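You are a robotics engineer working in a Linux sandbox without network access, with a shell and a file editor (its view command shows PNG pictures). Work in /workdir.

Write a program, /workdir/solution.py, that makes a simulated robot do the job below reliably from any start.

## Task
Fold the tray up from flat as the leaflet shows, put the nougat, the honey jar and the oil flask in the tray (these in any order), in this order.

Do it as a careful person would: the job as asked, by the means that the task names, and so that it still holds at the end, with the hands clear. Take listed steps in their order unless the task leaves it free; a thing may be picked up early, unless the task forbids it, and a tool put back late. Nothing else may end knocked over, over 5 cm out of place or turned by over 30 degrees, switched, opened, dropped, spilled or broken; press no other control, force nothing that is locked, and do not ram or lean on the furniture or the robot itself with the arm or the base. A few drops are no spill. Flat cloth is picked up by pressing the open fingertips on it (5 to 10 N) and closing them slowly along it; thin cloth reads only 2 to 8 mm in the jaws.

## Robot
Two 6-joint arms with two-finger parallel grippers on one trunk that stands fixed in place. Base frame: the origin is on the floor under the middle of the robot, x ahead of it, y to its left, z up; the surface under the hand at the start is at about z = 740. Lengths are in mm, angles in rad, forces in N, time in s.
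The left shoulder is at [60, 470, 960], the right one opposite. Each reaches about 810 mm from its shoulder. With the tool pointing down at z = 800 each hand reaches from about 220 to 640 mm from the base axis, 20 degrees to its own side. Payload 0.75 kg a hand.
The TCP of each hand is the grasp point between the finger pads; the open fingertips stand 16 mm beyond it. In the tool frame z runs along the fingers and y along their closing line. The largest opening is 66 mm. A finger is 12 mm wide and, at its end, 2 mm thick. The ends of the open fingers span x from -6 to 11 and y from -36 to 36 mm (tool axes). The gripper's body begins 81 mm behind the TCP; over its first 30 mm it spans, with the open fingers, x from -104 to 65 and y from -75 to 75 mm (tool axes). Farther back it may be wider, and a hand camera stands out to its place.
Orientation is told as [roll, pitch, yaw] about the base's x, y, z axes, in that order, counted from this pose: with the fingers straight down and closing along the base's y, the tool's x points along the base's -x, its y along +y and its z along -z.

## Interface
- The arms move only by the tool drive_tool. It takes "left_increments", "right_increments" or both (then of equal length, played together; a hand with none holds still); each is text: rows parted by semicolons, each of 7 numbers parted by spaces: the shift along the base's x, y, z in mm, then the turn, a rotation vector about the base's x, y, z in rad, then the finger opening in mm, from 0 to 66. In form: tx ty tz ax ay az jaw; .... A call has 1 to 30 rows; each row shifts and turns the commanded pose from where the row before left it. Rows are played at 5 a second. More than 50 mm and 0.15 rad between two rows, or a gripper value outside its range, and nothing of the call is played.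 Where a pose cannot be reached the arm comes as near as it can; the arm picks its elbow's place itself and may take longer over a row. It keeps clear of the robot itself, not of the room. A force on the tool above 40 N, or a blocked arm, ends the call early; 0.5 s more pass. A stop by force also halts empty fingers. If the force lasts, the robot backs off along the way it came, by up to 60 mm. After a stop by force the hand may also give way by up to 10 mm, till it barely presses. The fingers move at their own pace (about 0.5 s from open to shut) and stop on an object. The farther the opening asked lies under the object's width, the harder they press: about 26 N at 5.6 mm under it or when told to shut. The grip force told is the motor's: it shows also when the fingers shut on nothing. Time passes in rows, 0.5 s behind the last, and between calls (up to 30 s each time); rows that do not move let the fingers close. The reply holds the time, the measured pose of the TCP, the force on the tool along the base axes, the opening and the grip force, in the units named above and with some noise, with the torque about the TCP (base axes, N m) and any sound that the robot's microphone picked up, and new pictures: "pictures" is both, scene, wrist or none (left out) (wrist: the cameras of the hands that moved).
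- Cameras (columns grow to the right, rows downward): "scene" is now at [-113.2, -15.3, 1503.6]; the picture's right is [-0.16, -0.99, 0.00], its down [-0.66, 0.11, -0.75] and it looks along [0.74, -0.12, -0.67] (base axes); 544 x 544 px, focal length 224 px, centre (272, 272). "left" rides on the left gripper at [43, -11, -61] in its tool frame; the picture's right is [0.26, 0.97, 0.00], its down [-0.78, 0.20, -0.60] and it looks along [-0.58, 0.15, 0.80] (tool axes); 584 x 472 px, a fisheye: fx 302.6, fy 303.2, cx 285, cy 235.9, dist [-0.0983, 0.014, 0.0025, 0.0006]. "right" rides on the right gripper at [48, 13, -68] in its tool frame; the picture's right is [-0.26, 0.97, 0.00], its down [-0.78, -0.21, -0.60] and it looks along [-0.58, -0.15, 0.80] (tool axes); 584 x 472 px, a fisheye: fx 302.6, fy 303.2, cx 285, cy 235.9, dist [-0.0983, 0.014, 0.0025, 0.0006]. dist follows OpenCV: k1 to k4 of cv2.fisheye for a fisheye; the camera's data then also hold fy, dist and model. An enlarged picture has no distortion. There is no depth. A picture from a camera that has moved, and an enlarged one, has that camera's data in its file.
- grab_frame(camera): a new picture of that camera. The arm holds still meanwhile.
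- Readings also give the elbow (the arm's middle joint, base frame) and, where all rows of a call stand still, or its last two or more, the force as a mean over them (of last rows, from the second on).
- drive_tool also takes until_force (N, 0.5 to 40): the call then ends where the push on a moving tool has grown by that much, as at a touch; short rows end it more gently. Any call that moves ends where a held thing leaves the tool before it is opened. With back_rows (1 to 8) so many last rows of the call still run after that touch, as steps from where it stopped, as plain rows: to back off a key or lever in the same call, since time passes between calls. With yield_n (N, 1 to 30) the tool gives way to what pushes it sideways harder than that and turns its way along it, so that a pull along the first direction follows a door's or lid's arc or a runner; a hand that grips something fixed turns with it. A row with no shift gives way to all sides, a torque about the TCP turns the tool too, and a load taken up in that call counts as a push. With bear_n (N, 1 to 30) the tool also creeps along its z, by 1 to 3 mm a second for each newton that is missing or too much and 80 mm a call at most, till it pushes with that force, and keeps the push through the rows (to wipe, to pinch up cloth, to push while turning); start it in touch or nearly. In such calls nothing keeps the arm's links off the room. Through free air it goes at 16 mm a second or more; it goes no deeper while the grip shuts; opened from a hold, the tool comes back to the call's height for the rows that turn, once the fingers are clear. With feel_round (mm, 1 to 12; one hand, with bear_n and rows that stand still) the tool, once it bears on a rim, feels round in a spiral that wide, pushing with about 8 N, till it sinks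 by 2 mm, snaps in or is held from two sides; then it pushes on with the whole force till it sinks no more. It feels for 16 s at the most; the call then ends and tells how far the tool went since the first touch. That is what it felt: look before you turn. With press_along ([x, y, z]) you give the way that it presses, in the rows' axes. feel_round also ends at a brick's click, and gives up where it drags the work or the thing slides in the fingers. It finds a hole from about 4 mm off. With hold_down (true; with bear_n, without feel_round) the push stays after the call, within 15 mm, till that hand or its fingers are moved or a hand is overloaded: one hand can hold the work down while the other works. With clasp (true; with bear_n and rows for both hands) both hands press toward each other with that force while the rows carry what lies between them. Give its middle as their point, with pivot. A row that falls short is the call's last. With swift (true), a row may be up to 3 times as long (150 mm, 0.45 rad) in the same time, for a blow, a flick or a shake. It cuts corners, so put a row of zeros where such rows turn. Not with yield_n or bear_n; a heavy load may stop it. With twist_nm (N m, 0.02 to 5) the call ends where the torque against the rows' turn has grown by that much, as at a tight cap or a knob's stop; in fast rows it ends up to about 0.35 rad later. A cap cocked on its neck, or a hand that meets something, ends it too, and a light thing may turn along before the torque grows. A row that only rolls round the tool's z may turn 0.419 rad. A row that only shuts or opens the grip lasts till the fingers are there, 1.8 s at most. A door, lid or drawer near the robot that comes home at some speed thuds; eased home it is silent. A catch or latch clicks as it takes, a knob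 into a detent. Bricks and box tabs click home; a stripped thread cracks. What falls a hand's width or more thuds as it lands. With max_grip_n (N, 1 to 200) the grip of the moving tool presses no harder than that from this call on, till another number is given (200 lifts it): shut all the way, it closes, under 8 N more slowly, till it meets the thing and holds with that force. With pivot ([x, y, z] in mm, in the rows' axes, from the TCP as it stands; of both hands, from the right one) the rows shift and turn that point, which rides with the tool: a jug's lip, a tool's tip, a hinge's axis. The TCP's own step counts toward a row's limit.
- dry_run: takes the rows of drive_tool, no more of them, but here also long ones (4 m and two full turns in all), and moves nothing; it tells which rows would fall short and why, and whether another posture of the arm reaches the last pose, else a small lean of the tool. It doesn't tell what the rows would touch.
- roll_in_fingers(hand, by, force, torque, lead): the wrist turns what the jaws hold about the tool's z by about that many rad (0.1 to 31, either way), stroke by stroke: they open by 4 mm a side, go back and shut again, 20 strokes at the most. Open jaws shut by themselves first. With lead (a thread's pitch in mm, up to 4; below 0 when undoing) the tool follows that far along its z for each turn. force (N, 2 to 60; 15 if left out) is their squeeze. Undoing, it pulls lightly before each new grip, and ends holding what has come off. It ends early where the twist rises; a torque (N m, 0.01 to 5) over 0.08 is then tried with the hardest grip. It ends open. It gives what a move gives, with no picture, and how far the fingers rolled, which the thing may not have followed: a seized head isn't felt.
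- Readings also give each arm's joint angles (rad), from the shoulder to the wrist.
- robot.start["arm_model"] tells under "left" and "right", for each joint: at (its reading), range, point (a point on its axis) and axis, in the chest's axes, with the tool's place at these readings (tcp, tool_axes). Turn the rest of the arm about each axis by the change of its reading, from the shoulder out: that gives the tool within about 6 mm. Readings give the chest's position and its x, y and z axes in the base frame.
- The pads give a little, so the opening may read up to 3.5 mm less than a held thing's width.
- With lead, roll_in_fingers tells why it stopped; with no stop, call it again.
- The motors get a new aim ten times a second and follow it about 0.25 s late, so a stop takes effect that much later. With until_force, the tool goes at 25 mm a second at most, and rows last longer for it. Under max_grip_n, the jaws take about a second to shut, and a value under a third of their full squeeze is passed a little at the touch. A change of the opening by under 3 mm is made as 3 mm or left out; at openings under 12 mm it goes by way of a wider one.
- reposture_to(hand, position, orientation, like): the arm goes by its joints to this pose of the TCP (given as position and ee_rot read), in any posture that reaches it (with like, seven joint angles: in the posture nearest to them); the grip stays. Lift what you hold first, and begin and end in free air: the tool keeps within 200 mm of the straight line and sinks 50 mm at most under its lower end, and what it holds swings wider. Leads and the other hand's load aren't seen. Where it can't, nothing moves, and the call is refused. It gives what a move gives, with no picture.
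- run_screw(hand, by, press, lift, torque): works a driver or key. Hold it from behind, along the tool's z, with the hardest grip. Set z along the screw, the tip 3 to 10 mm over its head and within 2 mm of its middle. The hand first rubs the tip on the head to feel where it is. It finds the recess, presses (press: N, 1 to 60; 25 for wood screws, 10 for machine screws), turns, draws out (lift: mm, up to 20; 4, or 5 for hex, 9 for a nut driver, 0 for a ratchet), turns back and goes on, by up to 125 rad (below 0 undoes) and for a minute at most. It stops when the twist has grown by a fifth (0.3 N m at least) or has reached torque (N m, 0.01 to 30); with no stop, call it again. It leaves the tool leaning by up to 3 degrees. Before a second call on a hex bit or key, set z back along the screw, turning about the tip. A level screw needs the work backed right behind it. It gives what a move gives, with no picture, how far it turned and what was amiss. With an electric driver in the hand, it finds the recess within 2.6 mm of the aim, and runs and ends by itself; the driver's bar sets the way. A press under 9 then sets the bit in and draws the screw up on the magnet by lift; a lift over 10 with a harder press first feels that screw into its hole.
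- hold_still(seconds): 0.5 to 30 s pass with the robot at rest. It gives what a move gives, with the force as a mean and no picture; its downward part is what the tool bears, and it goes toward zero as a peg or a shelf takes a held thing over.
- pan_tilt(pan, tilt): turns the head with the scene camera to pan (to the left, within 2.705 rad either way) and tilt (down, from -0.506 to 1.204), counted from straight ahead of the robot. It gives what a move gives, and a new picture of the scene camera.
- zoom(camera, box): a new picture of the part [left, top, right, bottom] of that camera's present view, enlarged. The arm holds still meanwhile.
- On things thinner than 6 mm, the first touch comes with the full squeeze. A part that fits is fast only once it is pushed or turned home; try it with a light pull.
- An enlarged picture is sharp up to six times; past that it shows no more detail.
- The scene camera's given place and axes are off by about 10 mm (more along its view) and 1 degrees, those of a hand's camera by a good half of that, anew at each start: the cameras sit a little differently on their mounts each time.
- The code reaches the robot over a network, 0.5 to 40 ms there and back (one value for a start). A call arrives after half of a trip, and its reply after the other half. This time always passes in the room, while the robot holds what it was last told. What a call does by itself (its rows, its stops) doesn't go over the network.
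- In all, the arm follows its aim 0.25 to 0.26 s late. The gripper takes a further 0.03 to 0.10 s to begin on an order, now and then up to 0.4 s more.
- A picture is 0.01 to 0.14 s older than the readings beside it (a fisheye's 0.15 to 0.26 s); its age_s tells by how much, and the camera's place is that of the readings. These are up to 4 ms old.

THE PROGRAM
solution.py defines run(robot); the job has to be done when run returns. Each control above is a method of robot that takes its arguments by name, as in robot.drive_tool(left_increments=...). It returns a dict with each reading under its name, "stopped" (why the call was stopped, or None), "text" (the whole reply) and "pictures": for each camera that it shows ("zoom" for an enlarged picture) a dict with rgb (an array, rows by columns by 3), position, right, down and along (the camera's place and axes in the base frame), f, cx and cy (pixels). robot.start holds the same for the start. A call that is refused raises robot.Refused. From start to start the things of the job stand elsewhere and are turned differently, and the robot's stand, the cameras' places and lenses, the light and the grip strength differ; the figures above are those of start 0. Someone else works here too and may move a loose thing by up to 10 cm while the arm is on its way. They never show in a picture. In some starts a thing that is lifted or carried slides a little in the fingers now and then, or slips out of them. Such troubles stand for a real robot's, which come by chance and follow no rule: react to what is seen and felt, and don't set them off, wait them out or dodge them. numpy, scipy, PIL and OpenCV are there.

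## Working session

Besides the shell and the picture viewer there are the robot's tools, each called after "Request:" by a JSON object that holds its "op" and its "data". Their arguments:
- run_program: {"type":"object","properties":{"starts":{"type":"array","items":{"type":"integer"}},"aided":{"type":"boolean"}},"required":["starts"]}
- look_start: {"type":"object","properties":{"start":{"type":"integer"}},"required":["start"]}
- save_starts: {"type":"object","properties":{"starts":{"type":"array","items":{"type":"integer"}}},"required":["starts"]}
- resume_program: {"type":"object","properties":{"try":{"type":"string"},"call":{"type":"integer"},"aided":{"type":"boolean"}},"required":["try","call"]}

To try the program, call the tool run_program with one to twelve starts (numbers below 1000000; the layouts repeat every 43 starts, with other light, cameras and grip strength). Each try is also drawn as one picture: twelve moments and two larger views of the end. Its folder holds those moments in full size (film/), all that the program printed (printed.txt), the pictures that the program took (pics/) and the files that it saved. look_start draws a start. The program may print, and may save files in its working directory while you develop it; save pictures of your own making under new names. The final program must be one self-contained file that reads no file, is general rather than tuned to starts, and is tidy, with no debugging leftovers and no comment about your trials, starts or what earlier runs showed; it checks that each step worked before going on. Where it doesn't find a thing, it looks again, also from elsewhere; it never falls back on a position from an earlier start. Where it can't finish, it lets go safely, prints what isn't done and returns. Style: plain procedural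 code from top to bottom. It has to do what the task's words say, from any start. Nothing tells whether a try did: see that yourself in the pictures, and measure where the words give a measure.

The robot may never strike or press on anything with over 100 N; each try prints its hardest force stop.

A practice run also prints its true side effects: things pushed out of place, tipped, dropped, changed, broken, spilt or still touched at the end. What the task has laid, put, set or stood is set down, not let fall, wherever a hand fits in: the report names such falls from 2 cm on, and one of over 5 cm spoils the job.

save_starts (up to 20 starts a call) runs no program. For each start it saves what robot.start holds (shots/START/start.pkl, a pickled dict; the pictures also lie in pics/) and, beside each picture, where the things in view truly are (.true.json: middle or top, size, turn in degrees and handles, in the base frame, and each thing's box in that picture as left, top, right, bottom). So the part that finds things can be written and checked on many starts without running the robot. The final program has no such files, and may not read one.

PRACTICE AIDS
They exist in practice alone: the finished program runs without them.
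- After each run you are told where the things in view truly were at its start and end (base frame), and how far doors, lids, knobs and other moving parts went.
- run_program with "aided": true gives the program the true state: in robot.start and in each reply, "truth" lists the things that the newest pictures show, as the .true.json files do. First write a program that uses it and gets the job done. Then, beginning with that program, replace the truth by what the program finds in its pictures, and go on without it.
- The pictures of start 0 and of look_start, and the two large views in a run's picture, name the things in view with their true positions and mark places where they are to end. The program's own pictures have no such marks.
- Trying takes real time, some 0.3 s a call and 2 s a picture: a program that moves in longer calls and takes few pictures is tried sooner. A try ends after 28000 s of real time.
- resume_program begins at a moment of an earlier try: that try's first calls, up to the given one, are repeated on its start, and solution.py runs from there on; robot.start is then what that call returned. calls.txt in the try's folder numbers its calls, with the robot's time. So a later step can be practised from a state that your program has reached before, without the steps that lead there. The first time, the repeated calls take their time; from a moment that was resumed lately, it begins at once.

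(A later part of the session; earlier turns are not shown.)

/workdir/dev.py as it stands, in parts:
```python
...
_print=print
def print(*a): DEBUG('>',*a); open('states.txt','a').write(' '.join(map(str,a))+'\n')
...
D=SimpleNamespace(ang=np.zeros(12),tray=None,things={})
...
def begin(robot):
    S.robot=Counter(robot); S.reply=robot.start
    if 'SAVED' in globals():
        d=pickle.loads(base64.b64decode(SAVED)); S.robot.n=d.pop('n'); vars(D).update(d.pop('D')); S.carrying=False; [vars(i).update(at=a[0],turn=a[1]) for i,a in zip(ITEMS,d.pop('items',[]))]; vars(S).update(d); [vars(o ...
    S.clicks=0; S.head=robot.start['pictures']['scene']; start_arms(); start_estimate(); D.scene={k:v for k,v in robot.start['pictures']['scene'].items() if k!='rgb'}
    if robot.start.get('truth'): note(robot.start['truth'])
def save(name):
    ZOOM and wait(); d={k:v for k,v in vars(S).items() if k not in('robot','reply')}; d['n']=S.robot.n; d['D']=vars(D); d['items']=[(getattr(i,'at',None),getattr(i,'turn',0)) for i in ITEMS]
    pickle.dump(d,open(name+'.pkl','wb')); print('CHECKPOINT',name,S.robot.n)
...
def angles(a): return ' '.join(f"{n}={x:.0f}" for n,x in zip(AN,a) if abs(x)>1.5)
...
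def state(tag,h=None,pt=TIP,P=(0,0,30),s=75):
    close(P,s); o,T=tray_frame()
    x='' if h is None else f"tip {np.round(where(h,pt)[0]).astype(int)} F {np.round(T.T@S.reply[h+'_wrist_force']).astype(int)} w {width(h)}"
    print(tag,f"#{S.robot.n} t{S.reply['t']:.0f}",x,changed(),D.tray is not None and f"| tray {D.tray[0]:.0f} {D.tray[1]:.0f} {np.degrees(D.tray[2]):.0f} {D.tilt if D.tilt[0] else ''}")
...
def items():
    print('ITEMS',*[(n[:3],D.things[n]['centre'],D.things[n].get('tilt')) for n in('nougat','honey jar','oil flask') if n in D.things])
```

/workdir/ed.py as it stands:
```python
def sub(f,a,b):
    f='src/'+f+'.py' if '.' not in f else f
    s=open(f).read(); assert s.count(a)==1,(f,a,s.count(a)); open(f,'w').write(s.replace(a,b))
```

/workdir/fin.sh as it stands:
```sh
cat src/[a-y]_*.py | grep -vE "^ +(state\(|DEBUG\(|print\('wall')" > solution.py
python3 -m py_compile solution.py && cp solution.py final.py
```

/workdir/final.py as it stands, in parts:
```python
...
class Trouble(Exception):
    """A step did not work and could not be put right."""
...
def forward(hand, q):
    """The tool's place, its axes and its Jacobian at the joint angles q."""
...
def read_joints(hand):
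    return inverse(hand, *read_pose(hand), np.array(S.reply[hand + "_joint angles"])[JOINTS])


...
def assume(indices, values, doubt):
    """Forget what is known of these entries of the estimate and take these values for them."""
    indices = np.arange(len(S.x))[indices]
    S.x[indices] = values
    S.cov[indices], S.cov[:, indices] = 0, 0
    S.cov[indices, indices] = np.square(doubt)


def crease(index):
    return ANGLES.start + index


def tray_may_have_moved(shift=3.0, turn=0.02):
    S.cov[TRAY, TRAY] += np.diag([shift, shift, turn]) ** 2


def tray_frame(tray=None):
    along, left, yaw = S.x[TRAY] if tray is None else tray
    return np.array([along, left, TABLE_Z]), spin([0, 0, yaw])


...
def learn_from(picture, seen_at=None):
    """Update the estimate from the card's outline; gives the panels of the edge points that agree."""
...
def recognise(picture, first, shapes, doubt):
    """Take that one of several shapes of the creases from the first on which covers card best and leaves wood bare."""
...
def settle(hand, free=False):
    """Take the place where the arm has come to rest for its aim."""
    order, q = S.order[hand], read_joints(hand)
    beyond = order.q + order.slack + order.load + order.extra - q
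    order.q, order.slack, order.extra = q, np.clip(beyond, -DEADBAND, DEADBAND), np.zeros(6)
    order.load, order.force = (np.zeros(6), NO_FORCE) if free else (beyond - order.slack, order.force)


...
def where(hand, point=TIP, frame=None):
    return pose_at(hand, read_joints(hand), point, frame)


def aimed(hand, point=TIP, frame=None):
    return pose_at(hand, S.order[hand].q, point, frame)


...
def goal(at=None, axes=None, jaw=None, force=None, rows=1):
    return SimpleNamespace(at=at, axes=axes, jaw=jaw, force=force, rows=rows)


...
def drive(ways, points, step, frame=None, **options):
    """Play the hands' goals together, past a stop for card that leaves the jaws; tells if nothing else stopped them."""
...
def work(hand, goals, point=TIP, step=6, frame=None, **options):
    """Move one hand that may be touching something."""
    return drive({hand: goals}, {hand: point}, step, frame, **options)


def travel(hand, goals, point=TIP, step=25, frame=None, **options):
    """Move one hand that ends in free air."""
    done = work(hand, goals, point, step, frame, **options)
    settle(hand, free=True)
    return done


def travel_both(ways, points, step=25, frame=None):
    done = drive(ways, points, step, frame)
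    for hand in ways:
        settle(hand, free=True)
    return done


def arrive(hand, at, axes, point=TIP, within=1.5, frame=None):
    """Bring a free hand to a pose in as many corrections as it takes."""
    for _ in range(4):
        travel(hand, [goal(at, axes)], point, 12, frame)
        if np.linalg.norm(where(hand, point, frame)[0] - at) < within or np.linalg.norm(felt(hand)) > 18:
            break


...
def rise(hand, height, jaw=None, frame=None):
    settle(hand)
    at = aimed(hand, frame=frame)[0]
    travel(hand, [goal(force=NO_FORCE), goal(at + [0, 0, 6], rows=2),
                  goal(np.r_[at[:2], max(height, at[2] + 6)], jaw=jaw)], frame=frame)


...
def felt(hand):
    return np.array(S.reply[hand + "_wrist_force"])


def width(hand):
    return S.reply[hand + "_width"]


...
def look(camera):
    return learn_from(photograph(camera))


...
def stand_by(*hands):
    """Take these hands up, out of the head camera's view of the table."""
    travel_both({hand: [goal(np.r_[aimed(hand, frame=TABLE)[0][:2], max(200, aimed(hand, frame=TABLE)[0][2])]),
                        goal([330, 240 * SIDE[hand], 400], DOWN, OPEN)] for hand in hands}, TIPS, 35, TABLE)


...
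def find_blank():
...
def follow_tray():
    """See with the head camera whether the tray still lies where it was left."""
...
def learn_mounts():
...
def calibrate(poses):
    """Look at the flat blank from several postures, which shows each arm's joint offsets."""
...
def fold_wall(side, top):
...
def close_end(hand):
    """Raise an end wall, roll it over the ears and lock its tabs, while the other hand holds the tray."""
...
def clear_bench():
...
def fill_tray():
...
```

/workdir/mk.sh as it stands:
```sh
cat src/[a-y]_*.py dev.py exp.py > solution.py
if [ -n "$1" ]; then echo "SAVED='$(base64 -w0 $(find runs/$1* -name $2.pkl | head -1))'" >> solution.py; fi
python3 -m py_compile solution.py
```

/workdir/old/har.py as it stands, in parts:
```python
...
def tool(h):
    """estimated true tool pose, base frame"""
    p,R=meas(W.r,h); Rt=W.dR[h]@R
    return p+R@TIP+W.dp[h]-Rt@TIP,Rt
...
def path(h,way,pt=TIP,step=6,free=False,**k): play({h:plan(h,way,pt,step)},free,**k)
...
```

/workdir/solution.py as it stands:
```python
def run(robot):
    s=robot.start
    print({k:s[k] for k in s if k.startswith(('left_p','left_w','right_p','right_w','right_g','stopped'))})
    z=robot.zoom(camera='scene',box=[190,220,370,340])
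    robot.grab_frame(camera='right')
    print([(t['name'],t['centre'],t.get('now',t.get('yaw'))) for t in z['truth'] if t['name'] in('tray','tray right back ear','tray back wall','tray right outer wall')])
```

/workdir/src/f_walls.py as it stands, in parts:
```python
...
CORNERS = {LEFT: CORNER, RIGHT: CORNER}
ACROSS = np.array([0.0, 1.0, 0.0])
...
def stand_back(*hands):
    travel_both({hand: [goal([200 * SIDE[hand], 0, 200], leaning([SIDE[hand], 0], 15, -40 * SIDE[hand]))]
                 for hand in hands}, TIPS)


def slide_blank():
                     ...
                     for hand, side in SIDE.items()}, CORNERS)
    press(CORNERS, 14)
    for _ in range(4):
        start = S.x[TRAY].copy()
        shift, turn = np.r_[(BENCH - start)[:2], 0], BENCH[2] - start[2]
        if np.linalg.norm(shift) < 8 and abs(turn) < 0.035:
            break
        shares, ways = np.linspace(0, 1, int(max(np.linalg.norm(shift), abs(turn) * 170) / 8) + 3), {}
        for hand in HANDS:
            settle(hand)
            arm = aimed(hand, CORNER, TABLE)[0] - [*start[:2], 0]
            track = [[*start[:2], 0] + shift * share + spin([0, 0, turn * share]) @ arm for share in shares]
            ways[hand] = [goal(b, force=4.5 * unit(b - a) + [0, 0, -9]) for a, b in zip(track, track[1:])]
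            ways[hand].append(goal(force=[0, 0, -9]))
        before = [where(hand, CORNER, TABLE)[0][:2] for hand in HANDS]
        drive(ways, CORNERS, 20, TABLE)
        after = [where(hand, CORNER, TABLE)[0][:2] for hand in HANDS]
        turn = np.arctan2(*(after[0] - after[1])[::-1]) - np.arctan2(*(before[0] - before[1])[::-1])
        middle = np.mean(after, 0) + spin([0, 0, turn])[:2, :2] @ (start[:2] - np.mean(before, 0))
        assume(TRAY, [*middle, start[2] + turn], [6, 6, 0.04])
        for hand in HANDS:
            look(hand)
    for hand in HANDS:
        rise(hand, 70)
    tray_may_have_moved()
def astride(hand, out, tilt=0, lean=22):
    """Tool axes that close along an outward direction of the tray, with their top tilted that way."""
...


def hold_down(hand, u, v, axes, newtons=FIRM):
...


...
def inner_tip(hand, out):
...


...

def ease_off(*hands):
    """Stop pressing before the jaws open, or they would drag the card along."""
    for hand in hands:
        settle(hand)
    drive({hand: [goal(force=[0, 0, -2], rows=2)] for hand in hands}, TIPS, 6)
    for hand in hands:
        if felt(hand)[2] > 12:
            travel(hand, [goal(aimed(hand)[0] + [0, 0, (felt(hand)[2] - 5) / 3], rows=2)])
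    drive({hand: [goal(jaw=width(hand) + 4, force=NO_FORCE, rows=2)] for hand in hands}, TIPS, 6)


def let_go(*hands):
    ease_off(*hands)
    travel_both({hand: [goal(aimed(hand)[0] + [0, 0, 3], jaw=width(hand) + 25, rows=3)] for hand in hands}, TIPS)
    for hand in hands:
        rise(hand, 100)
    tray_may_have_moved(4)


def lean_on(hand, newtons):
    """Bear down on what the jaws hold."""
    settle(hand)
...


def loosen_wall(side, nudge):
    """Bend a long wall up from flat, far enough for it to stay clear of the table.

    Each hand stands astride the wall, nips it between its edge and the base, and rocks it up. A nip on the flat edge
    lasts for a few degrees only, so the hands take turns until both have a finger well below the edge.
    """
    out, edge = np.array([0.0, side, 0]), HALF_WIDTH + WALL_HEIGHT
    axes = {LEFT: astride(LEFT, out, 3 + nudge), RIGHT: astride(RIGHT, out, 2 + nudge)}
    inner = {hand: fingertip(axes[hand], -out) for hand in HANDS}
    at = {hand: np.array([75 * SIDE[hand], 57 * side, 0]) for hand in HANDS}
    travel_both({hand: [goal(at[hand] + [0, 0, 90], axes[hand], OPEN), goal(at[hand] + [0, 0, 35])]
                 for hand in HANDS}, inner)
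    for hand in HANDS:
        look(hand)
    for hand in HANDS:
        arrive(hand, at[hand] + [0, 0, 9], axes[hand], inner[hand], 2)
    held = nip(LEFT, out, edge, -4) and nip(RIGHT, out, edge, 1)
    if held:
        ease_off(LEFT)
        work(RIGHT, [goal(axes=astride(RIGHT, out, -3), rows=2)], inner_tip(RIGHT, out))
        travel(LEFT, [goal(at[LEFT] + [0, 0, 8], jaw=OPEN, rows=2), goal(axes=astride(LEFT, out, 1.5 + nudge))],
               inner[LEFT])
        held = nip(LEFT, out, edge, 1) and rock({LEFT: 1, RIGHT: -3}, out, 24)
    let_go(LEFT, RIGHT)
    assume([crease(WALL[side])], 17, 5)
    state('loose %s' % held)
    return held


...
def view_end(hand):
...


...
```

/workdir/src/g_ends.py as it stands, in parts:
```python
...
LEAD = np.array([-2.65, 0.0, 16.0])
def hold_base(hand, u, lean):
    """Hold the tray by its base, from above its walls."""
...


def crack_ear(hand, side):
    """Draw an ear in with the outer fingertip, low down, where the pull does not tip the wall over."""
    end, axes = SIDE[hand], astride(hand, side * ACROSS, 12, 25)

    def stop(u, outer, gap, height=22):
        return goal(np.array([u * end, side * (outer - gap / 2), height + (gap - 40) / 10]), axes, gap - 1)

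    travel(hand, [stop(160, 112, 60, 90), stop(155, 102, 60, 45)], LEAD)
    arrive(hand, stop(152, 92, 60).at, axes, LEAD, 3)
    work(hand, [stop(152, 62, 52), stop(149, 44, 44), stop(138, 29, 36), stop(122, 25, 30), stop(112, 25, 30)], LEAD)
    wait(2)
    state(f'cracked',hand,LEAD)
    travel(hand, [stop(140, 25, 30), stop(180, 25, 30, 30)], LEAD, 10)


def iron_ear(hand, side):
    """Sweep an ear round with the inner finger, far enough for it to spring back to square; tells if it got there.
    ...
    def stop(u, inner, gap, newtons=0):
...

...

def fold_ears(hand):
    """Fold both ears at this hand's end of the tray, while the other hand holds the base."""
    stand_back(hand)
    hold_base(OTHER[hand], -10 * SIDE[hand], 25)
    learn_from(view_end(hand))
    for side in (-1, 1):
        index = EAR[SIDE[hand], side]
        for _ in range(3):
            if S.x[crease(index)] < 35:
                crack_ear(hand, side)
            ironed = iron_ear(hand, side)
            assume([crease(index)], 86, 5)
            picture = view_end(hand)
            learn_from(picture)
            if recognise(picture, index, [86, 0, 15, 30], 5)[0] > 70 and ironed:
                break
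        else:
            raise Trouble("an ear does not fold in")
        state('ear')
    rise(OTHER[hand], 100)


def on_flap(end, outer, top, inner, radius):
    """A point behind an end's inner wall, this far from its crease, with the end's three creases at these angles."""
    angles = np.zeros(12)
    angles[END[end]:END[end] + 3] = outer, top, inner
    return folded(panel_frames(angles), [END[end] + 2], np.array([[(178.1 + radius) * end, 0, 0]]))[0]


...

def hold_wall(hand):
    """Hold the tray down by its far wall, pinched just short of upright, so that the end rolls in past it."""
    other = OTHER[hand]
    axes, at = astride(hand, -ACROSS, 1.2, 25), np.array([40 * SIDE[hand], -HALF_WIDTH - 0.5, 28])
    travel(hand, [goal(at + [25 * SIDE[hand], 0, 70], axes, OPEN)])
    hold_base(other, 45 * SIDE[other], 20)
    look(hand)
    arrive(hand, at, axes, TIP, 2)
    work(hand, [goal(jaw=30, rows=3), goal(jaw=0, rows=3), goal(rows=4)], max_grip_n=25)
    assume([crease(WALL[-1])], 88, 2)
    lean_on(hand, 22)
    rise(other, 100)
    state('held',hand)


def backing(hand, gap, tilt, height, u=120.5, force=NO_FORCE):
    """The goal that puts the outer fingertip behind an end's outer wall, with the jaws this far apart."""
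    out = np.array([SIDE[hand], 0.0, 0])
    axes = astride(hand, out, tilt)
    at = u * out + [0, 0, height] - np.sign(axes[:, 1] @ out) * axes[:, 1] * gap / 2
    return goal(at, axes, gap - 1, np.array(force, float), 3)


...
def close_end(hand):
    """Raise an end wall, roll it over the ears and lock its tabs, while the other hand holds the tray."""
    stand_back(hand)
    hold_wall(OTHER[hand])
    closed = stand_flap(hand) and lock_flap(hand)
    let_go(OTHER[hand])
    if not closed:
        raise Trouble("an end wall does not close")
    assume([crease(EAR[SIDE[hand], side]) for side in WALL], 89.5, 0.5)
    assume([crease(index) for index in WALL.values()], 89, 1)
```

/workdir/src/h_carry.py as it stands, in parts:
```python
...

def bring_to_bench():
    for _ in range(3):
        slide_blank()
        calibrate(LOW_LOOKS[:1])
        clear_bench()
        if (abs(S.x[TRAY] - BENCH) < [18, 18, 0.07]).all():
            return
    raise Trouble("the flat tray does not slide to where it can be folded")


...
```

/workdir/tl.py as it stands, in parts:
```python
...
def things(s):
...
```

```bash
cd /workdir && cat ed.py && cat > tmp/e1.py <<'E'
import sys; sys.path.insert(0,'.')
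from ed import sub
f='src/f_walls.py'
sub(f,'''def ease_off(*hands):
    """Stop pressing before the jaws open, or they would drag the card along."""
    for hand in hands:
        settle(hand)
    drive({hand: [goal(force=[0, 0, -2], rows=2)] for hand in hands}, TIPS, 6)
    for hand in hands:
        if felt(hand)[2] > 12:
            travel(hand, [goal(aimed(hand)[0] + [0, 0, (felt(hand)[2] - 5) / 3], rows=2)])
    drive({hand: [goal(jaw=width(hand) + 4, force=NO_FORCE, rows=2)] for hand in hands}, TIPS, 6)


def let_go(*hands):
    ease_off(*hands)
    travel_both({hand: [goal(aimed(hand)[0] + [0, 0, 3], jaw=width(hand) + 25, rows=3)] for hand in hands}, TIPS)
    for hand in hands:
        rise(hand, 100)
    tray_may_have_moved(4)
''','''def ease_off(hand):
    """Stop pressing before the jaws open, or they would drag the card along."""
    settle(hand)
    work(hand, [goal(force=[0, 0, -2], rows=2)])
    if felt(hand)[2] > 12:
        travel(hand, [goal(aimed(hand)[0] + [0, 0, (felt(hand)[2] - 5) / 3], rows=2)])
    work(hand, [goal(jaw=width(hand) + 4, force=NO_FORCE, rows=2)])


def let_go(hand, aside=0):
    """Open the jaws and rise; a fingertip that is wedged in a crease comes out by first sliding aside along it."""
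    ease_off(hand)
    at = aimed(hand)[0] + [0, 0, 3]
    travel(hand, [goal(at, jaw=width(hand) + 25, rows=3)])
    if aside:
        travel(hand, [goal(at + [aside * SIDE[hand], 0, aside / 2])], step=4)
    rise(hand, 100)
    tray_may_have_moved(4)
''')
sub(f,'''    let_go(LEFT, RIGHT)
    assume([crease(WALL[side])], 17, 5)
''','''    settle(RIGHT)
    work(RIGHT, [goal(force=[0, 0, -16], rows=2)], inner_tip(RIGHT, out))
    let_go(LEFT, 22)
    state('left off')
    hold_down(LEFT, 20, -20 * side, astride(LEFT, out, lean=30), 20)
    let_go(RIGHT, 22)
    rise(LEFT, 90)
    assume([crease(WALL[side])], 17, 5)
''')
sub(f,'''        drive(ways, CORNERS, 20, TABLE)
        after''','''        slid = drive(ways, CORNERS, 20, TABLE)
        after''')
sub(f,'''        for hand in HANDS:
            look(hand)
    for hand in HANDS:
        rise(hand, 70)
''','''        for hand in HANDS:
            look(hand)
        if not slid or max(abs(where(hand, CORNER)[0][1]) for hand in HANDS) > 102:
            break
    for hand in HANDS:
        rise(hand, 70)
''')
sub('src/h_carry.py','''def bring_to_bench():
    for _ in range(3):''','''def bring_to_bench():
    for _ in range(4):''')
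f='src/g_ends.py'
s=open(f).read()
a=s.index('def hold_wall(hand):'); b=s.index('def backing(')
s=s[:a]+s[b:]
s=s.replace('''def crack_ear(hand, side):''','''def hold_wall(hand, side, angle):
    """Hold the tray down by a long wall, pinched at this angle."""
    other, axes = OTHER[hand], astride(hand, side * ACROSS, 90 - angle, 25)
    at = np.array([40 * SIDE[hand], side * (HALF_WIDTH + 26 / np.tan(np.radians(angle))), 28])
    travel(hand, [goal(at + [25 * SIDE[hand], 0, 70], axes, OPEN)])
    hold_base(other, 45 * SIDE[other], 20)
    look(hand)
    arrive(hand, at, axes, TIP, 2)
    work(hand, [goal(jaw=30, rows=3), goal(jaw=0, rows=3), goal(rows=4)], max_grip_n=25)
    assume([crease(WALL[side])], angle - 1, 2)
    lean_on(hand, 22)
    rise(other, 100)
    state('held',hand)


def crack_ear(hand, side):''')
a=s.index('def fold_ears(hand):'); b=s.index('def on_flap(')
s=s[:a]+'''def fold_ear(hand, side):
    """Fold an ear in; tells whether the tray is then seen where it was, with that ear square."""
    index = EAR[SIDE[hand], side]
    learn_from(view_end(hand))
    crack_ear(hand, side)
    ironed = iron_ear(hand, side)
    assume([crease(index)], 86, 5)
    picture = view_end(hand)
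    return len(learn_from(picture)) >= 35 and recognise(picture, index, [86, 0, 15, 30], 5)[0] > 70 and ironed


def fold_ears(hand):
    """Fold both ears at this hand's end of the tray, while the other hand holds the base.

    An ear jams on the flap under it if its wall tips inward; then the other hand holds that wall instead.
    """
    for side in (-1, 1):
        for tries in range(4):
            stand_back(hand)
            if tries:
                hold_wall(OTHER[hand], side, 82)
            else:
                hold_base(OTHER[hand], -10 * SIDE[hand], 25)
            square = fold_ear(hand, side)
            let_go(OTHER[hand])
            state(f'ear {square}')
            if square:
                break
            assume([crease(EAR[SIDE[hand], side])], 25, 10)
            stand_by(*HANDS)
            follow_tray()
        else:
            raise Trouble("an ear does not fold in")


'''+s[b:]
open(f,'w').write(s)
sub(f,'''    end, axes = SIDE[hand], astride(hand, side * ACROSS, 12, 25)

''','''    end, axes = SIDE[hand], astride(hand, side * ACROSS, 12, 25)
    outside = 92 - 0.65 * np.clip(S.x[crease(EAR[end, side])], 0, 25)

''')
sub(f,'''    travel(hand, [stop(160, 112, 60, 90), stop(155, 102, 60, 45)], LEAD)
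    arrive(hand, stop(152, 92, 60).at, axes, LEAD, 3)
''','''    travel(hand, [stop(160, outside + 20, 60, 90), stop(155, outside + 10, 60, 45)], LEAD)
    arrive(hand, stop(152, outside, 60).at, axes, LEAD, 3)
''')
sub(f,'''    """Raise an end wall, roll it over the ears and lock its tabs, while the other hand holds the tray."""
    stand_back(hand)
    hold_wall(OTHER[hand])
''','''    """Raise an end wall, roll it over the ears and lock its tabs.

    The other hand holds the far wall just short of upright, so that the end rolls in past it.
    """
    stand_back(hand)
    hold_wall(OTHER[hand], -1, 88.8)
''')
E
python3 tmp/e1.py
# agreeing counts at the ear looks in earlier runs
for f in runs/07[0-8]*/log.txt; do grep -B1 "recognise [2345] " $f | grep learn | awk '{print $4}'; done | sort -n | head -12 | tr '\n' ' '
cat > exp.py <<'E'
ZOOM=True
def run(robot):
    begin(robot); S.robot.n=219
    assume(TRAY,[386,4,np.radians(89)],[2,2,0.01]); assume([crease(0)],41,3)
    out=np.array([0,1.,0]); side=1
    for h,o in S.order.items():
        o.q=read_joints(h); o.slack,o.load,o.extra=np.zeros((3,6)); o.trim=NO_FORCE; o.jaw=46
        o.force=np.array([0,0,-25.]); _,tool,J=forward(h,o.q); o.load=J.T@np.r_[o.force,np.cross(tool@inner_tip(h,out),o.force)]/STIFFNESS
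        state('resumed '+h,h,inner_tip(h,out))
    settle(RIGHT)
    work(RIGHT, [goal(force=[0, 0, -16], rows=2)], inner_tip(RIGHT, out))
    let_go(LEFT, 22)
    state('left off')
    hold_down(LEFT, 20, -20 * side, astride(LEFT, out, lean=30), 20)
    state('holding')
    let_go(RIGHT, 22)
    rise(LEFT, 90)
    state('off')
    _print(open('log.txt').read())
E
sh mk.sh 084_start32 slid
```

```text
def sub(f,a,b):
    f='src/'+f+'.py' if '.' not in f else f
    s=open(f).read(); assert s.count(a)==1,(f,a,s.count(a)); open(f,'w').write(s.replace(a,b))
87 87 89 90 91 94 94 94 95 97 97 98 
```

Request:
{"op": "resume_program", "data": {"try": "083_start32", "call": 219, "aided": true}}

```text
start 32: the program ran to its end; ended at 287 s after 22 calls; force stops 0; side effects: none; picture: runs/098_start32/film.png
truly, at the start (base frame, mm): tray middle [240.0, 7.0, 741.0], turned -109.0 degrees; nougat middle [489.0, 172.0, 756.0], turned -127.0 degrees; tray inside top [243.0, 5.0, 743.0], turned -109.0 degrees; honey jar middle [407.0, 320.0, 772.0], turned -64.0 degrees; oil flask middle [285.0, -402.0, 803.0], turned -158.0 degrees; tray left back ear middle [374.0, 112.0, 741.0], turned to 0.0 degrees (shut 90.0, open 0.0); tray left inner wall middle [308.0, 199.0, 741.0], turned to 0.0 degrees (shut 90.0, open 0.0); tray left wall top middle [298.0, 171.0, 741.0], turned to 0.0 degrees (shut 90.0, open 0.0); tray left outer wall middle [288.0, 143.0, 741.0], turned to 0.0 degrees (shut 90.0, open 0.0); tray right back ear middle [278.0, -160.0, 741.0], turned to 0.0 degrees (shut 90.0, open 0.0); tray left front ear middle [201.0, 173.0, 741.0], turned to 0.0 degrees (shut 90.0, open 0.0); tray back wall middle [327.0, -24.0, 741.0],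 turned to 0.0 degrees (shut 90.0, open 0.0); tray right outer wall middle [191.0, -130.0, 741.0], turned to 0.0 degrees (shut 90.0, open 0.0); tray right wall top middle [181.0, -158.0, 741.0], turned to 0.0 degrees (shut 90.0, open 0.0); gift tray leaflet middle [667.0, 80.0, 873.0], turned -89.0 degrees; tray right inner wall middle [172.0, -186.0, 741.0], turned to 0.0 degrees (shut 90.0, open 0.0)
truly, at the end (base frame, mm): tray middle [384.0, 8.0, 741.0], turned -91.0 degrees; nougat middle [558.0, 491.0, 756.0], turned -180.0 degrees; tray inside top [388.0, 8.0, 743.0], turned -91.0 degrees; honey jar middle [400.0, 490.0, 772.0], turned -34.0 degrees; oil flask middle [340.0, -491.0, 803.0], turned 172.0 degrees; tray right front ear middle [292.0, -136.0, 749.0], turned to 0.0 degrees (shut 90.0, open 0.0); tray back wall middle [477.0, 7.0, 742.0], turned to 0.0 degrees (shut 90.0, open 0.0); tray front wall middle [292.0, 9.0, 749.0], turned to 16.7 degrees (shut 90.0, open 0.0); tray right outer wall middle [383.0, -137.0, 742.0], turned to 0.9 degrees (shut 90.0, open 0.0); tray right wall top middle [382.0, -167.0, 742.0], turned to 0.0 degrees (shut 90.0, open 0.0); tray left outer wall middle [386.0, 153.0, 742.0], turned to 0.4 degrees (shut 90.0, open 0.0); tray right inner wall middle [382.0, -197.0, 743.0], turned to 0.0 degrees (shut 90.0, open 0.0); tray left back ear middle [477.0, 151.0, 742.0], turned to 0.1 degrees (shut 90.0, open 0.0); tray left wall top middle [386.0, 182.0, 742.0], turned to -0.0 degrees (shut 90.0, open 0.0); tray left front ear middle [295.0, 153.0, 749.0], turned to -0.1 degrees (shut 90.0, open 0.0); tray right back ear middle [474.0, -138.0, 742.0], turned to 1.1 degrees (shut 90.0, open 0.0)
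truly, parts that move: tray left back ear turns from 90 (shut) to 0 (open) degrees: 0 at the start, 0 to 0.1 on the way, 0.1 at the end; tray left inner wall turns from 90 (shut) to 0 (open) degrees: 0 at the start, 0 to 0 on the way, -0 at the end; tray left wall top turns from 90 (shut) to 0 (open) degrees: 0 at the start, 0 to 0 on the way, -0 at the end; tray left outer wall turns from 90 (shut) to 0 (open) degrees: 0 at the start, 0 to 0.4 on the way, 0.4 at the end; tray right back ear turns from 90 (shut) to 0 (open) degrees: 0 at the start, 0 to 1.2 on the way, 1.1 at the end; tray left front ear turns from 90 (shut) to 0 (open) degrees: 0 at the start, -0.1 to 0 on the way, -0.1 at the end; tray back wall turns from 90 (shut) to 0 (open) degrees: 0 at the start, 0 to 0 on the way, 0 at the end; tray right outer wall turns from 90 (shut) to 0 (open) degrees: 0 at the start, 0 to 1 on the way, 0.9 at the end
220 > resumed left #220 t263 tip [80 66  3] F [ 2  3 28] w 50.5 N=36 | tray 385 4 89 
221 > resumed right #221 t263 tip [-77  68   3] F [-3  4 27] w 49.2  | tray 385 4 89 
222 run r n2 aim -77 68 3 err 0.0 0.0 0.0 rot -0.0 0.0 -0.0 F 0 0 -16 0 0 0| -2 3 26 jaw 46 49.2 10 
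223 ease_off l n2 aim 75 88 15 err -0.1 0.2 0.1 rot -0.0 0.1 0.1 F 0 0 -2 0 0 0| 7 8 16 jaw 46 50.5 13 
224 ease_off l n2 aim 75 88 18 err -0.1 0.2 -3.4 rot 0.1 0.0 -0.0 F 0 0 -2 0 0 0| -3 -2 1 jaw 46 50.5 13 
225 ease_off l n2 aim 75 89 15 err -0.2 1.0 1.1 rot -0.2 -0.1 0.0 F 0 0 0 | -4 -1 -3 jaw 54 54.5 0 
226 let_go l n3 aim 75 89 18 err -0.3 3.5 0.2 rot 0.4 -0.2 -0.2 F 0 0 0 | -2 5 -2 jaw 66 65.3 0 
227 let_go l n7 aim 97 89 29 err 4.3 -6.9 -4.0 rot 0.3 -0.6 1.3 F 0 0 0 | -4 -6 -4 jaw 66 65.3 0 
228 rise l n6 aim 101 82 100 err 0.3 -0.8 -1.7 rot -0.3 0.0 -0.0 F 0 0 0 | 0 0 -4 jaw 66 65.3 0 
229 > left off #229 t272  RF=1 Ro=1 | tray 385 7 89 
230 hold_down l n10 aim 20 -20 14 err 1.3 -3.9 3.9 rot -0.7 0.5 -0.5 F 0 0 0 | -1 1 1 jaw 0 17.5 0 
231 hold_down l n5 aim 21 -24 2 err -0.0 1.4 1.3 rot 0.4 0.2 -0.0 F 0 0 -6 0 0 0| 4 2 13 jaw 0 0.0 10 
232 hold_down l n1 aim 21 -23 3 err 0.1 -0.1 -0.2 rot 0.1 -0.1 0.2 F 0 0 -20 0 0 8| -0 -2 18 jaw 0 0.0 10 
233 > holding #233 t276   | tray 385 7 89 
234 ease_off r n2 aim -71 90 16 err 0.1 -0.1 0.1 rot 0.0 0.0 -0.1 F 0 0 -2 0 0 0| -1 2 15 jaw 46 48.8 9 
235 ease_off r n2 aim -71 90 19 err 0.1 0.3 -2.1 rot 0.2 -0.0 -0.5 F 0 0 -2 0 0 0| 6 -2 -2 jaw 46 47.9 5 
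236 ease_off r n2 aim -71 90 17 err -3.5 -1.8 0.2 rot 0.2 0.9 -0.5 F 0 0 0 | 1 -0 -1 jaw 52 53.5 0 
237 let_go r n3 aim -71 90 20 err -1.7 0.4 0.2 rot 0.5 0.6 -0.5 F 0 0 0 | 2 0 0 jaw 66 65.7 0 
238 let_go r n6 aim -93 90 31 err -3.6 -3.1 -5.2 rot 0.6 0.7 -0.5 F 0 0 0 | 4 -4 -5 jaw 66 66.0 0 
239 rise r n6 aim -97 87 100 err 0.9 -1.2 0.4 rot 0.0 0.2 0.6 F 0 0 0 | -0 1 -4 jaw 66 66.0 0 
240 rise l n7 aim 17 -22 90 err -0.3 3.7 -10.9 rot 1.1 -0.8 0.3 F 0 0 0 | 0 1 -4 jaw 0 0.0 11 
241 > off #241 t286  N=17 | tray 384 8 89
```

```bash
cd /workdir && cat > exp.py <<'E'
def items():
    print('ITEMS',*[(n[:3],D.things[n]['centre'],D.things[n].get('tilt')) for n in('nougat','honey jar','oil flask') if n in D.things])
STAGES=[('cal',lambda:(stand_by(*HANDS),find_blank(),learn_mounts(),calibrate(HIGH_LOOKS))),
 ('parked',lambda:(clear_bench(),items())),
 ('slid',lambda:(bring_to_bench(),state('slid'),calibrate(LOW_LOOKS[1:]))),
 ('near',lambda:fold_wall(1,156)),('walls',lambda:fold_wall(-1,130)),
 ('lears',lambda:fold_ears(LEFT)),('ears',lambda:fold_ears(RIGHT)),
 ('left',lambda:(clear_bench(),close_end(LEFT))),('folded',lambda:close_end(RIGHT)),
 ('filled',lambda:(fill_tray(),items()))]
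def run(robot):
    begin(robot); names=[n for n,_ in STAGES]; done=[]
    try:
        for name,f in STAGES[names.index(S.stage)+1 if hasattr(S,'stage') else 0:]:
            f(); S.stage=name; save(name); done.append(f'{name} {S.robot.n}')
            if name==LAST: break
    except Trouble as t: print('TROUBLE',t); _print('TROUBLE',t)
    _print(', '.join(done),'| clicks',S.clicks,'|',angles(D.ang))
LAST='filled'
E
cp exp.py exp_stages.py; sh mk.sh 089_start32 lears; sed -n 394,399p runs/089_start32/calls.txt
```

```text
394 516.9 s hold_still
395 516.9 s grab_frame
396 517.0 s zoom
397 518.1 s hold_still
398 520.6 s drive_tool
399 524.8 s drive_tool
```

Request:
{"op": "resume_program", "data": {"try": "089_start32", "call": 397, "aided": true}}

```text
start 32: the program ran to its end; ended at 1185 s after 447 calls; force stops 0; side effects: none; picture: runs/099_start32/film.png
truly, at the start (base frame, mm): tray middle [240.0, 7.0, 741.0], turned -109.0 degrees; nougat middle [489.0, 172.0, 756.0], turned -127.0 degrees; tray inside top [243.0, 5.0, 743.0], turned -109.0 degrees; honey jar middle [407.0, 320.0, 772.0], turned -64.0 degrees; oil flask middle [285.0, -402.0, 803.0], turned -158.0 degrees; tray left back ear middle [374.0, 112.0, 741.0], turned to 0.0 degrees (shut 90.0, open 0.0); tray left inner wall middle [308.0, 199.0, 741.0], turned to 0.0 degrees (shut 90.0, open 0.0); tray left wall top middle [298.0, 171.0, 741.0], turned to 0.0 degrees (shut 90.0, open 0.0); tray left outer wall middle [288.0, 143.0, 741.0], turned to 0.0 degrees (shut 90.0, open 0.0); tray right back ear middle [278.0, -160.0, 741.0], turned to 0.0 degrees (shut 90.0, open 0.0); tray left front ear middle [201.0, 173.0, 741.0], turned to 0.0 degrees (shut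 90.0, open 0.0); tray back wall middle [327.0, -24.0, 741.0], turned to 0.0 degrees (shut 90.0, open 0.0); tray right outer wall middle [191.0, -130.0, 741.0], turned to 0.0 degrees (shut 90.0, open 0.0); tray right wall top middle [181.0, -158.0, 741.0], turned to 0.0 degrees (shut 90.0, open 0.0); gift tray leaflet middle [667.0, 80.0, 873.0], turned -89.0 degrees; tray right inner wall middle [172.0, -186.0, 741.0], turned to 0.0 degrees (shut 90.0, open 0.0)
truly, at the end (base frame, mm): tray middle [411.0, 82.0, 741.0], turned -89.0 degrees; nougat middle [412.0, 143.0, 759.0], turned 91.0 degrees; tray inside top [415.0, 82.0, 743.0], turned -89.0 degrees; honey jar middle [413.0, 69.0, 775.0], turned -123.0 degrees; oil flask middle [413.0, 3.0, 806.0], turned -101.0 degrees; tray left wall top middle [409.0, 198.0, 795.0], turned to 85.4 degrees (shut 90.0, open 0.0); tray left outer wall middle [409.0, 201.0, 768.0], turned to 89.5 degrees (shut 90.0, open 0.0); tray left inner wall middle [409.0, 194.0, 769.0], turned to 93.8 degrees (shut 90.0, open 0.0); tray front wall middle [344.0, 81.0, 768.0], turned to 89.4 degrees (shut 90.0, open 0.0); tray right wall top middle [413.0, -33.0, 795.0], turned to 84.9 degrees (shut 90.0, open 0.0); tray back wall middle [478.0, 83.0, 768.0], turned to 89.6 degrees (shut 90.0, open 0.0)
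truly, parts that move: tray left back ear turns from 90 (shut) to 0 (open) degrees: 0 at the start, 0 to 148 on the way, 89.6 at the end; tray left inner wall turns from 90 (shut) to 0 (open) degrees: 0 at the start, 0 to 111.9 on the way, 93.8 at the end; tray left wall top turns from 90 (shut) to 0 (open) degrees: 0 at the start, -0.1 to 98.7 on the way, 85.4 at the end; tray left outer wall turns from 90 (shut) to 0 (open) degrees: 0 at the start, -0.1 to 90.7 on the way, 89.5 at the end; tray right back ear turns from 90 (shut) to 0 (open) degrees: 0 at the start, -6.6 to 149.5 on the way, 89.6 at the end; tray left front ear turns from 90 (shut) to 0 (open) degrees: 0 at the start, -24 to 150.9 on the way, 89.6 at the end; tray back wall turns from 90 (shut) to 0 (open) degrees: 0 at the start, -0.2 to 131.7 on the way, 89.6 at the end; tray right outer wall turns from 90 (shut) to 0 (open) degrees: 0 at the start, -0.1 to 90.5 on the way, 89.5 at the end
ears 513, left 623, folded 739, filled 844 | clicks 4 | N=89 F=90 LN=90 LF=90 RN=90 RF=90 Lo=90 Lt=85 Li=94 Ro=90 Rt=85 Ri=94
```

```bash
cd /workdir && cat runs/099_start32/states.txt
```

```text
cracked #412 t544 tip [-113  -14   26] F [-4  5  2] w 29.0 RF=97 Ro=4 | tray 387 17 93 
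ironed g1.3 #423 t563 tip [-81 -55  30] F [ 1 -6 -4] w 24.4 F=90 RF=149 | tray 387 17 93 
ear True #433 t575  F=77 RF=87 | tray 384 28 93 
cracked #447 t598 tip [-129    6   13] F [-23  14  15] w 30.7 N=92 RN=32 Ro=2 | tray 397 37 105 
  # 448 row 4 (right hand): the held thing left the tool; the commanded pose is no
ironed g0.0 #460 t620 tip [-71  62  33] F [-11   3 -10] w 25.7 RN=86 Ro=4 | tray 414 68 89 
ear False #469 t632  N=86 RN=49 | tray 412 77 89 
held #486 t662 tip [37 70 28] F [ 4  3 21] w 2.0 N=82 | tray 413 78 89 
cracked #493 t676 tip [-113    4   19] F [-4  3  1] w 29.0 RN=97 RF=96 | tray 413 78 89 
ironed g1.1 #504 t695 tip [-77  55  33] F [ 0  1 -5] w 24.8 N=82 RN=152 RF=87 | tray 417 82 91 
ear True #513 t707  RN=89 | tray 417 81 91 
CHECKPOINT ears 513
  # 525 right hand out of reach, approached as far as the arm can: row 6 (row 6: joint 2 at its end (1 is at the shoulder); short by 11.0 mm and 0.0 rad)
  LIMIT 525 hold_wall right [1]
  # 526 right hand out of reach, approached as far as the arm can: row 1 (row 1: joint 2 at its end (1 is at the shoulder); short by 4.0 mm and 0.0 rad)
  LIMIT 526 hold_wall right [1]
  # 527 right hand out of reach, approached as far as the arm can: row 1 (row 1: joint 2 at its end (1 is at the shoulder); short by 6.0 mm and 0.0 rad)
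  LIMIT 527 hold_wall right [1]
  # 528 right hand out of reach, approached as far as the arm can: row 1 (row 1: joint 2 at its end (1 is at the shoulder); short by 5.0 mm and 0.0 rad)
  LIMIT 528 hold_wall right [1]
  LIMIT 529 hold_wall right [1]
  LIMIT 530 lean_on right [1]
  LIMIT 531 lean_on right [1]
  # 532 right hand out of reach, approached as far as the arm can: row 1 (row 1: joint 2 at its end (1 is at the shoulder); short by 11.0 mm and 0.017 rad)
  LIMIT 532 lean_on right [1]
  LIMIT 533 lean_on right [1]
  LIMIT 534 lean_on right [1]
held #535 t740 tip [-49 -65  21] F [11 -9 24] w 1.7 F=90 | tray 418 79 91 
loose #558 t770  Li=3 | tray 417 78 90 
shape [48.  0.  7.] : #573 t801  F=89 LF=86 Lo=48 Lt=1 Li=6 | tray 417 77 90 
iron #587 t816 tip [101   2  50] F [-1 -5 12] w 54.8 N=86 LN=91 LF=90 Lo=88 Lt=99 Li=21 | tray 417 77 90 
rolled #591 t821 tip [107   1  14] F [4 7 3] w 26.1 LN=90 Li=61 | tray 415 78 91 
  # 594 heard: click, click
tilt 6 g33 #594 t827 tip [115   0  13] F [5 6 3] w 9.6 Lo=90 Lt=81 Li=100 | tray 415 78 91 
eased g3 #598 t834 tip [115   0   7] F [-2 -1  5] w 9.6 N=88 | tray 415 78 91 
shape [89. 83. 96.] : #606 t843  Lo=90 Li=98 | tray 415 77 91 
seated #615 t855 tip [116   1  56] F [-4 -6 26] w 59.4 Lt=85 Li=94 | tray 415 77 90 
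shape [89. 83. 96.] : #619 t862   | tray 415 77 90 
CHECKPOINT left 623
held #643 t897 tip [ 39 -66  30] F [ -7 -10  20] w 1.7  | tray 414 77 90 
loose #665 t926  F=90 Ri=3 | tray 413 78 91 
shape [47.  1.  8.] : #682 t959  Ro=48 Ri=6 | tray 412 80 90 
iron #700 t976 tip [-100    1   51] F [ 0 -2 14] w 54.8 RF=89 Ro=86 Rt=94 Ri=19 | tray 412 80 90 
rolled #704 t982 tip [-106    7   12] F [-7  7  5] w 25.7 Ro=89 Rt=98 Ri=61 | tray 411 80 90 
  # 707 heard: click, click
tilt 6 g32 #707 t988 tip [-113    4   12] F [-6  8  3] w 9.2 RN=90 Ro=90 Rt=81 Ri=100 | tray 413 81 91 
eased g3 #711 t995 tip [-112    4    5] F [2 1 5] w 9.6 Ro=90 | tray 413 81 91 
shape [89. 83. 96.] : #719 t1004  N=89 Ri=98 | tray 413 82 91 
seated #731 t1019 tip [-112    6   55] F [ 8 -8 30] w 59.4 F=90 Rt=85 Ri=94 | tray 413 82 91 
shape [89. 83. 96.] : #735 t1026   | tray 413 82 91 
CHECKPOINT folded 739
took g6.7 #754 t1054 tip [ 409 -154    8] F [0 4 0] w 45.9  | tray 411 83 91 
set True #771 t1077 tip [63 -1  5] F [6 5 8] w 45.9  | tray 412 83 91 
took g22.9 #790 t1105 tip [411   6  31] F [0 0 0] w 50.5  | tray 411 82 91 
set True #809 t1129 tip [-10   0  33] F [2 2 9] w 50.5  | tray 411 82 91 
took g22.6 #826 t1156 tip [-567   77   48] F [ 0 -1  0] w 38.0  | tray 411 82 91 
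set True #838 t1177 tip [-71   1  66] F [-8  6  8] w 38.0  | tray 411 82 91 
ITEMS ('nou', [412.0, 143.0, 759.0], 0) ('hon', [413.0, 69.0, 775.0], 0) ('oil', [413.0, 3.0, 806.0], 0)
CHECKPOINT filled 844
```

```bash
cd /workdir && grep -h "crack_ear . n1[5-9] " runs/0[5-9]*/log.txt | awk '{print int(sqrt($10*$10+$11*$11))}' | sort -n | uniq -c | tr '\n' ';'; cat > tmp/e2.py <<'E'
import sys; sys.path.insert(0,'.')
from ed import sub
f='src/g_ends.py'
s=open(f).read()
a=s.index('def fold_ear(hand, side):'); b=s.index('def on_flap(')
s=s[:a]+'''def fold_ear(hand, side):
    """Fold an ear in; tells whether the tray is then seen where it was, with that ear square."""
    index = EAR[SIDE[hand], side]
    learn_from(view_end(hand))
    if not (crack_ear(hand, side) and iron_ear(hand, side)):
        return False
    assume([crease(index)], 86, 5)
    picture = view_end(hand)
    return len(learn_from(picture)) >= 35 and recognise(picture, index, [86, 0, 15, 30], 5)[0] > 70


def refold_ear(hand, side):
    """Fold an ear that has jammed on the flap under it, while the other hand keeps its wall from tipping inward.

    Such an ear pushes the tray along, so this is first found again and drawn back to the bench by that wall.
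    """
    other = OTHER[hand]
    assume([crease(EAR[SIDE[hand], side])], 25, 10)
    stand_by(*HANDS)
    follow_tray()
    stand_back(hand)
    hold_wall(other, side, 82)
    stand_back(hand)
    settle(other)
    work(other, [goal(force=[0, 0, -6], rows=2), goal(*aimed(other))], frame=tray_frame(BENCH))
    assume(TRAY, BENCH, [10, 10, 0.05])
    lean_on(other, 22)
    state('drawn back')
    square = fold_ear(hand, side)
    let_go(other)
    state(f'ear again {square}')
    return square


def fold_ears(hand):
    """Fold both ears at this hand's end of the tray, while the other hand holds the base."""
    for side in (-1, 1):
        stand_back(hand)
        hold_base(OTHER[hand], -10 * SIDE[hand], 25)
        square = fold_ear(hand, side)
        rise(OTHER[hand], 100)
        state(f'ear {square}')
        if not square and not any(refold_ear(hand, side) for _ in range(3)):
            raise Trouble("an ear does not fold in")


'''+s[b:]
open(f,'w').write(s)
sub(f,'''    """Draw an ear in with the outer fingertip, low down, where the pull does not tip the wall over."""''',
'''    """Draw an ear in with the outer fingertip, low down, where the pull tips the wall least; tells if it gave way."""''')
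sub(f,'''    state(f'cracked',hand,LEAD)
    travel(hand, [stop(140, 25, 30), stop(180, 25, 30, 30)], LEAD, 10)
''','''    state(f'cracked',hand,LEAD)
    jammed = where(hand, LEAD)[0][0] * end > 121 and np.linalg.norm(felt(hand)) > 14
    travel(hand, [stop(140, 25, 30), stop(180, 25, 30, 30)], LEAD, 10)
    return not jammed
''')
E
python3 tmp/e2.py; sed -i "s/^LAST=.*/LAST='left'/" exp.py; sh mk.sh 089_start32 lears
```

```text
     17 1;     35 2;     55 3;     31 4;      8 5;      2 17;
```

Request:
{"op": "resume_program", "data": {"try": "089_start32", "call": 397, "aided": true}}

```text
start 32: the program ran to its end; ended at 860 s after 227 calls; force stops 0; side effects: none; picture: runs/100_start32/film.png
truly, at the start (base frame, mm): tray middle [240.0, 7.0, 741.0], turned -109.0 degrees; nougat middle [489.0, 172.0, 756.0], turned -127.0 degrees; tray inside top [243.0, 5.0, 743.0], turned -109.0 degrees; honey jar middle [407.0, 320.0, 772.0], turned -64.0 degrees; oil flask middle [285.0, -402.0, 803.0], turned -158.0 degrees; tray left back ear middle [374.0, 112.0, 741.0], turned to 0.0 degrees (shut 90.0, open 0.0); tray left inner wall middle [308.0, 199.0, 741.0], turned to 0.0 degrees (shut 90.0, open 0.0); tray left wall top middle [298.0, 171.0, 741.0], turned to 0.0 degrees (shut 90.0, open 0.0); tray left outer wall middle [288.0, 143.0, 741.0], turned to 0.0 degrees (shut 90.0, open 0.0); tray right back ear middle [278.0, -160.0, 741.0], turned to 0.0 degrees (shut 90.0, open 0.0); tray left front ear middle [201.0, 173.0, 741.0], turned to 0.0 degrees (shut 90.0, open 0.0); tray back wall middle [327.0, -24.0, 741.0], turned to 0.0 degrees (shut 90.0, open 0.0); tray right outer wall middle [191.0, -130.0, 741.0], turned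 to 0.0 degrees (shut 90.0, open 0.0); tray right wall top middle [181.0, -158.0, 741.0], turned to 0.0 degrees (shut 90.0, open 0.0); gift tray leaflet middle [667.0, 80.0, 873.0], turned -89.0 degrees; tray right inner wall middle [172.0, -186.0, 741.0], turned to 0.0 degrees (shut 90.0, open 0.0)
truly, at the end (base frame, mm): tray middle [390.0, 2.0, 741.0], turned -85.0 degrees; nougat middle [558.0, 491.0, 756.0], turned -180.0 degrees; tray inside top [394.0, 2.0, 743.0], turned -85.0 degrees; honey jar middle [400.0, 490.0, 772.0], turned -34.0 degrees; oil flask middle [340.0, -491.0, 803.0], turned 172.0 degrees; tray back wall middle [457.0, 8.0, 768.0], turned to 89.1 degrees (shut 90.0, open 0.0); tray right back ear middle [437.0, -111.0, 767.0], turned to 87.0 degrees (shut 90.0, open 0.0); tray left wall top middle [380.0, 117.0, 795.0], turned to 84.9 degrees (shut 90.0, open 0.0); tray left front ear middle [342.0, 113.0, 768.0], turned to 89.6 degrees (shut 90.0, open 0.0); tray right front ear middle [362.0, -117.0, 768.0], turned to 88.1 degrees (shut 90.0, open 0.0); tray left outer wall middle [380.0, 120.0, 768.0], turned to 89.5 degrees (shut 90.0, open 0.0); tray left inner wall middle [380.0, 113.0, 769.0], turned to 94.3 degrees (shut 90.0, open 0.0); tray front wall middle [323.0, -4.0, 768.0], turned to 87.9 degrees (shut 90.0, open 0.0); tray right outer wall middle [403.0, -143.0, 743.0], turned to 3.9 degrees (shut 90.0, open 0.0); tray left back ear middle [417.0, 120.0, 767.0], turned to 89.6 degrees (shut 90.0, open 0.0); tray right wall top middle [405.0, -172.0, 745.0], turned to 0.7 degrees (shut 90.0, open 0.0)
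truly, parts that move: tray left back ear turns from 90 (shut) to 0 (open) degrees: 0 at the start, 0 to 90.5 on the way, 89.6 at the end; tray left inner wall turns from 90 (shut) to 0 (open) degrees: 0 at the start, 0 to 112 on the way, 94.3 at the end; tray left wall top turns from 90 (shut) to 0 (open) degrees: 0 at the start, -0.1 to 98.3 on the way, 84.9 at the end; tray left outer wall turns from 90 (shut) to 0 (open) degrees: 0 at the start, -0.1 to 90.6 on the way, 89.5 at the end; tray right back ear turns from 90 (shut) to 0 (open) degrees: 0 at the start, -0.5 to 151.2 on the way, 87 at the end; tray left front ear turns from 90 (shut) to 0 (open) degrees: 0 at the start, 0 to 93.1 on the way, 89.6 at the end; tray back wall turns from 90 (shut) to 0 (open) degrees: 0 at the start, 0 to 91.9 on the way, 89.1 at the end; tray right outer wall turns from 90 (shut) to 0 (open) degrees: 0 at the start, 0 to 3.9 on the way, 3.9 at the end
ears 496, left 624 | clicks 2 | N=88 F=89 LN=90 LF=90 RN=88 RF=87 Lo=90 Lt=85 Li=94 Ro=4
```

```bash
cd /workdir && cat runs/100_start32/states.txt
```

```text
cracked #411 t543 tip [-115  -13   20] F [-4  4  2] w 29.0 F=74 RF=95 Ro=4 | tray 388 15 93 
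ironed g1.0 #422 t562 tip [-80 -54  31] F [-4  1  2] w 24.8 F=92 RF=149 | tray 388 15 93 
ear True #428 t570  F=77 RF=87 | tray 387 17 93 
cracked #442 t592 tip [-131    7   16] F [-22  12  18] w 31.0 N=92 LF=83 RN=37 Ro=1 | tray 399 24 104 
  # 443 row 4 (right hand): the held thing left the tool; the commanded pose is no
ear False #446 t598  N=86 RN=18 Ro=3 | tray 398 25 104 
held #464 t630 tip [39 71 28] F [ 3  1 19] w 2.0 N=81 | tray 399 27 104 
drawn back #469 t636   | tray 391 4 93 
cracked #476 t648 tip [-116    7   19] F [-3  3  1] w 28.7 RN=93 RF=92 | tray 391 4 93 
ironed g2.6 #487 t667 tip [-77  55  31] F [-5  5  1] w 26.1 N=82 RN=150 RF=87 | tray 394 7 95 
ear again True #496 t678  N=81 RN=88 | tray 392 7 95 
CHECKPOINT ears 496
held #519 t712 tip [-41 -68  31] F [ 3 -4 24] w 1.7 F=90 | tray 393 5 95 
loose #539 t734   | tray 393 5 95 
loose #560 t762  LF=84 Li=6 | tray 393 4 95 
shape [48.  1.  8.] : #576 t794  LF=86 Lo=47 Lt=1 Li=9 | tray 393 4 95 
iron #587 t806 tip [100  -1  52] F [-4 -5 11] w 53.8 N=84 LF=89 Lo=86 Lt=84 Li=33 | tray 393 4 95 
rolled #591 t812 tip [110   2  13] F [9 8 6] w 25.7 N=86 F=89 LN=90 Lo=89 Lt=98 Li=61 | tray 389 6 95 
  # 594 heard: click, click
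tilt 6 g33 #594 t818 tip [115   0  12] F [5 4 2] w 9.2 Lo=90 Lt=81 Li=99 | tray 392 3 95 
eased g4 #598 t826 tip [115   1   5] F [1 1 7] w 9.6 N=88 Lo=90 | tray 392 3 95 
shape [90. 83. 96.] : #606 t835  Li=98 | tray 392 3 95 
seated #616 t847 tip [115   2  56] F [-4 -3 29] w 60.1 Lt=85 Li=94 | tray 392 3 95 
shape [89. 83. 96.] : #620 t854   | tray 392 3 95 
CHECKPOINT left 624
```

```bash
cd /workdir && cp exp_stages.py exp.py && sh fin.sh && python3 tmp/lint.py; mkdir -p old/101 && cp src/*.py old/101/ && sh mk.sh
```

```text
unused global run
unused in match score
undefined set()
```

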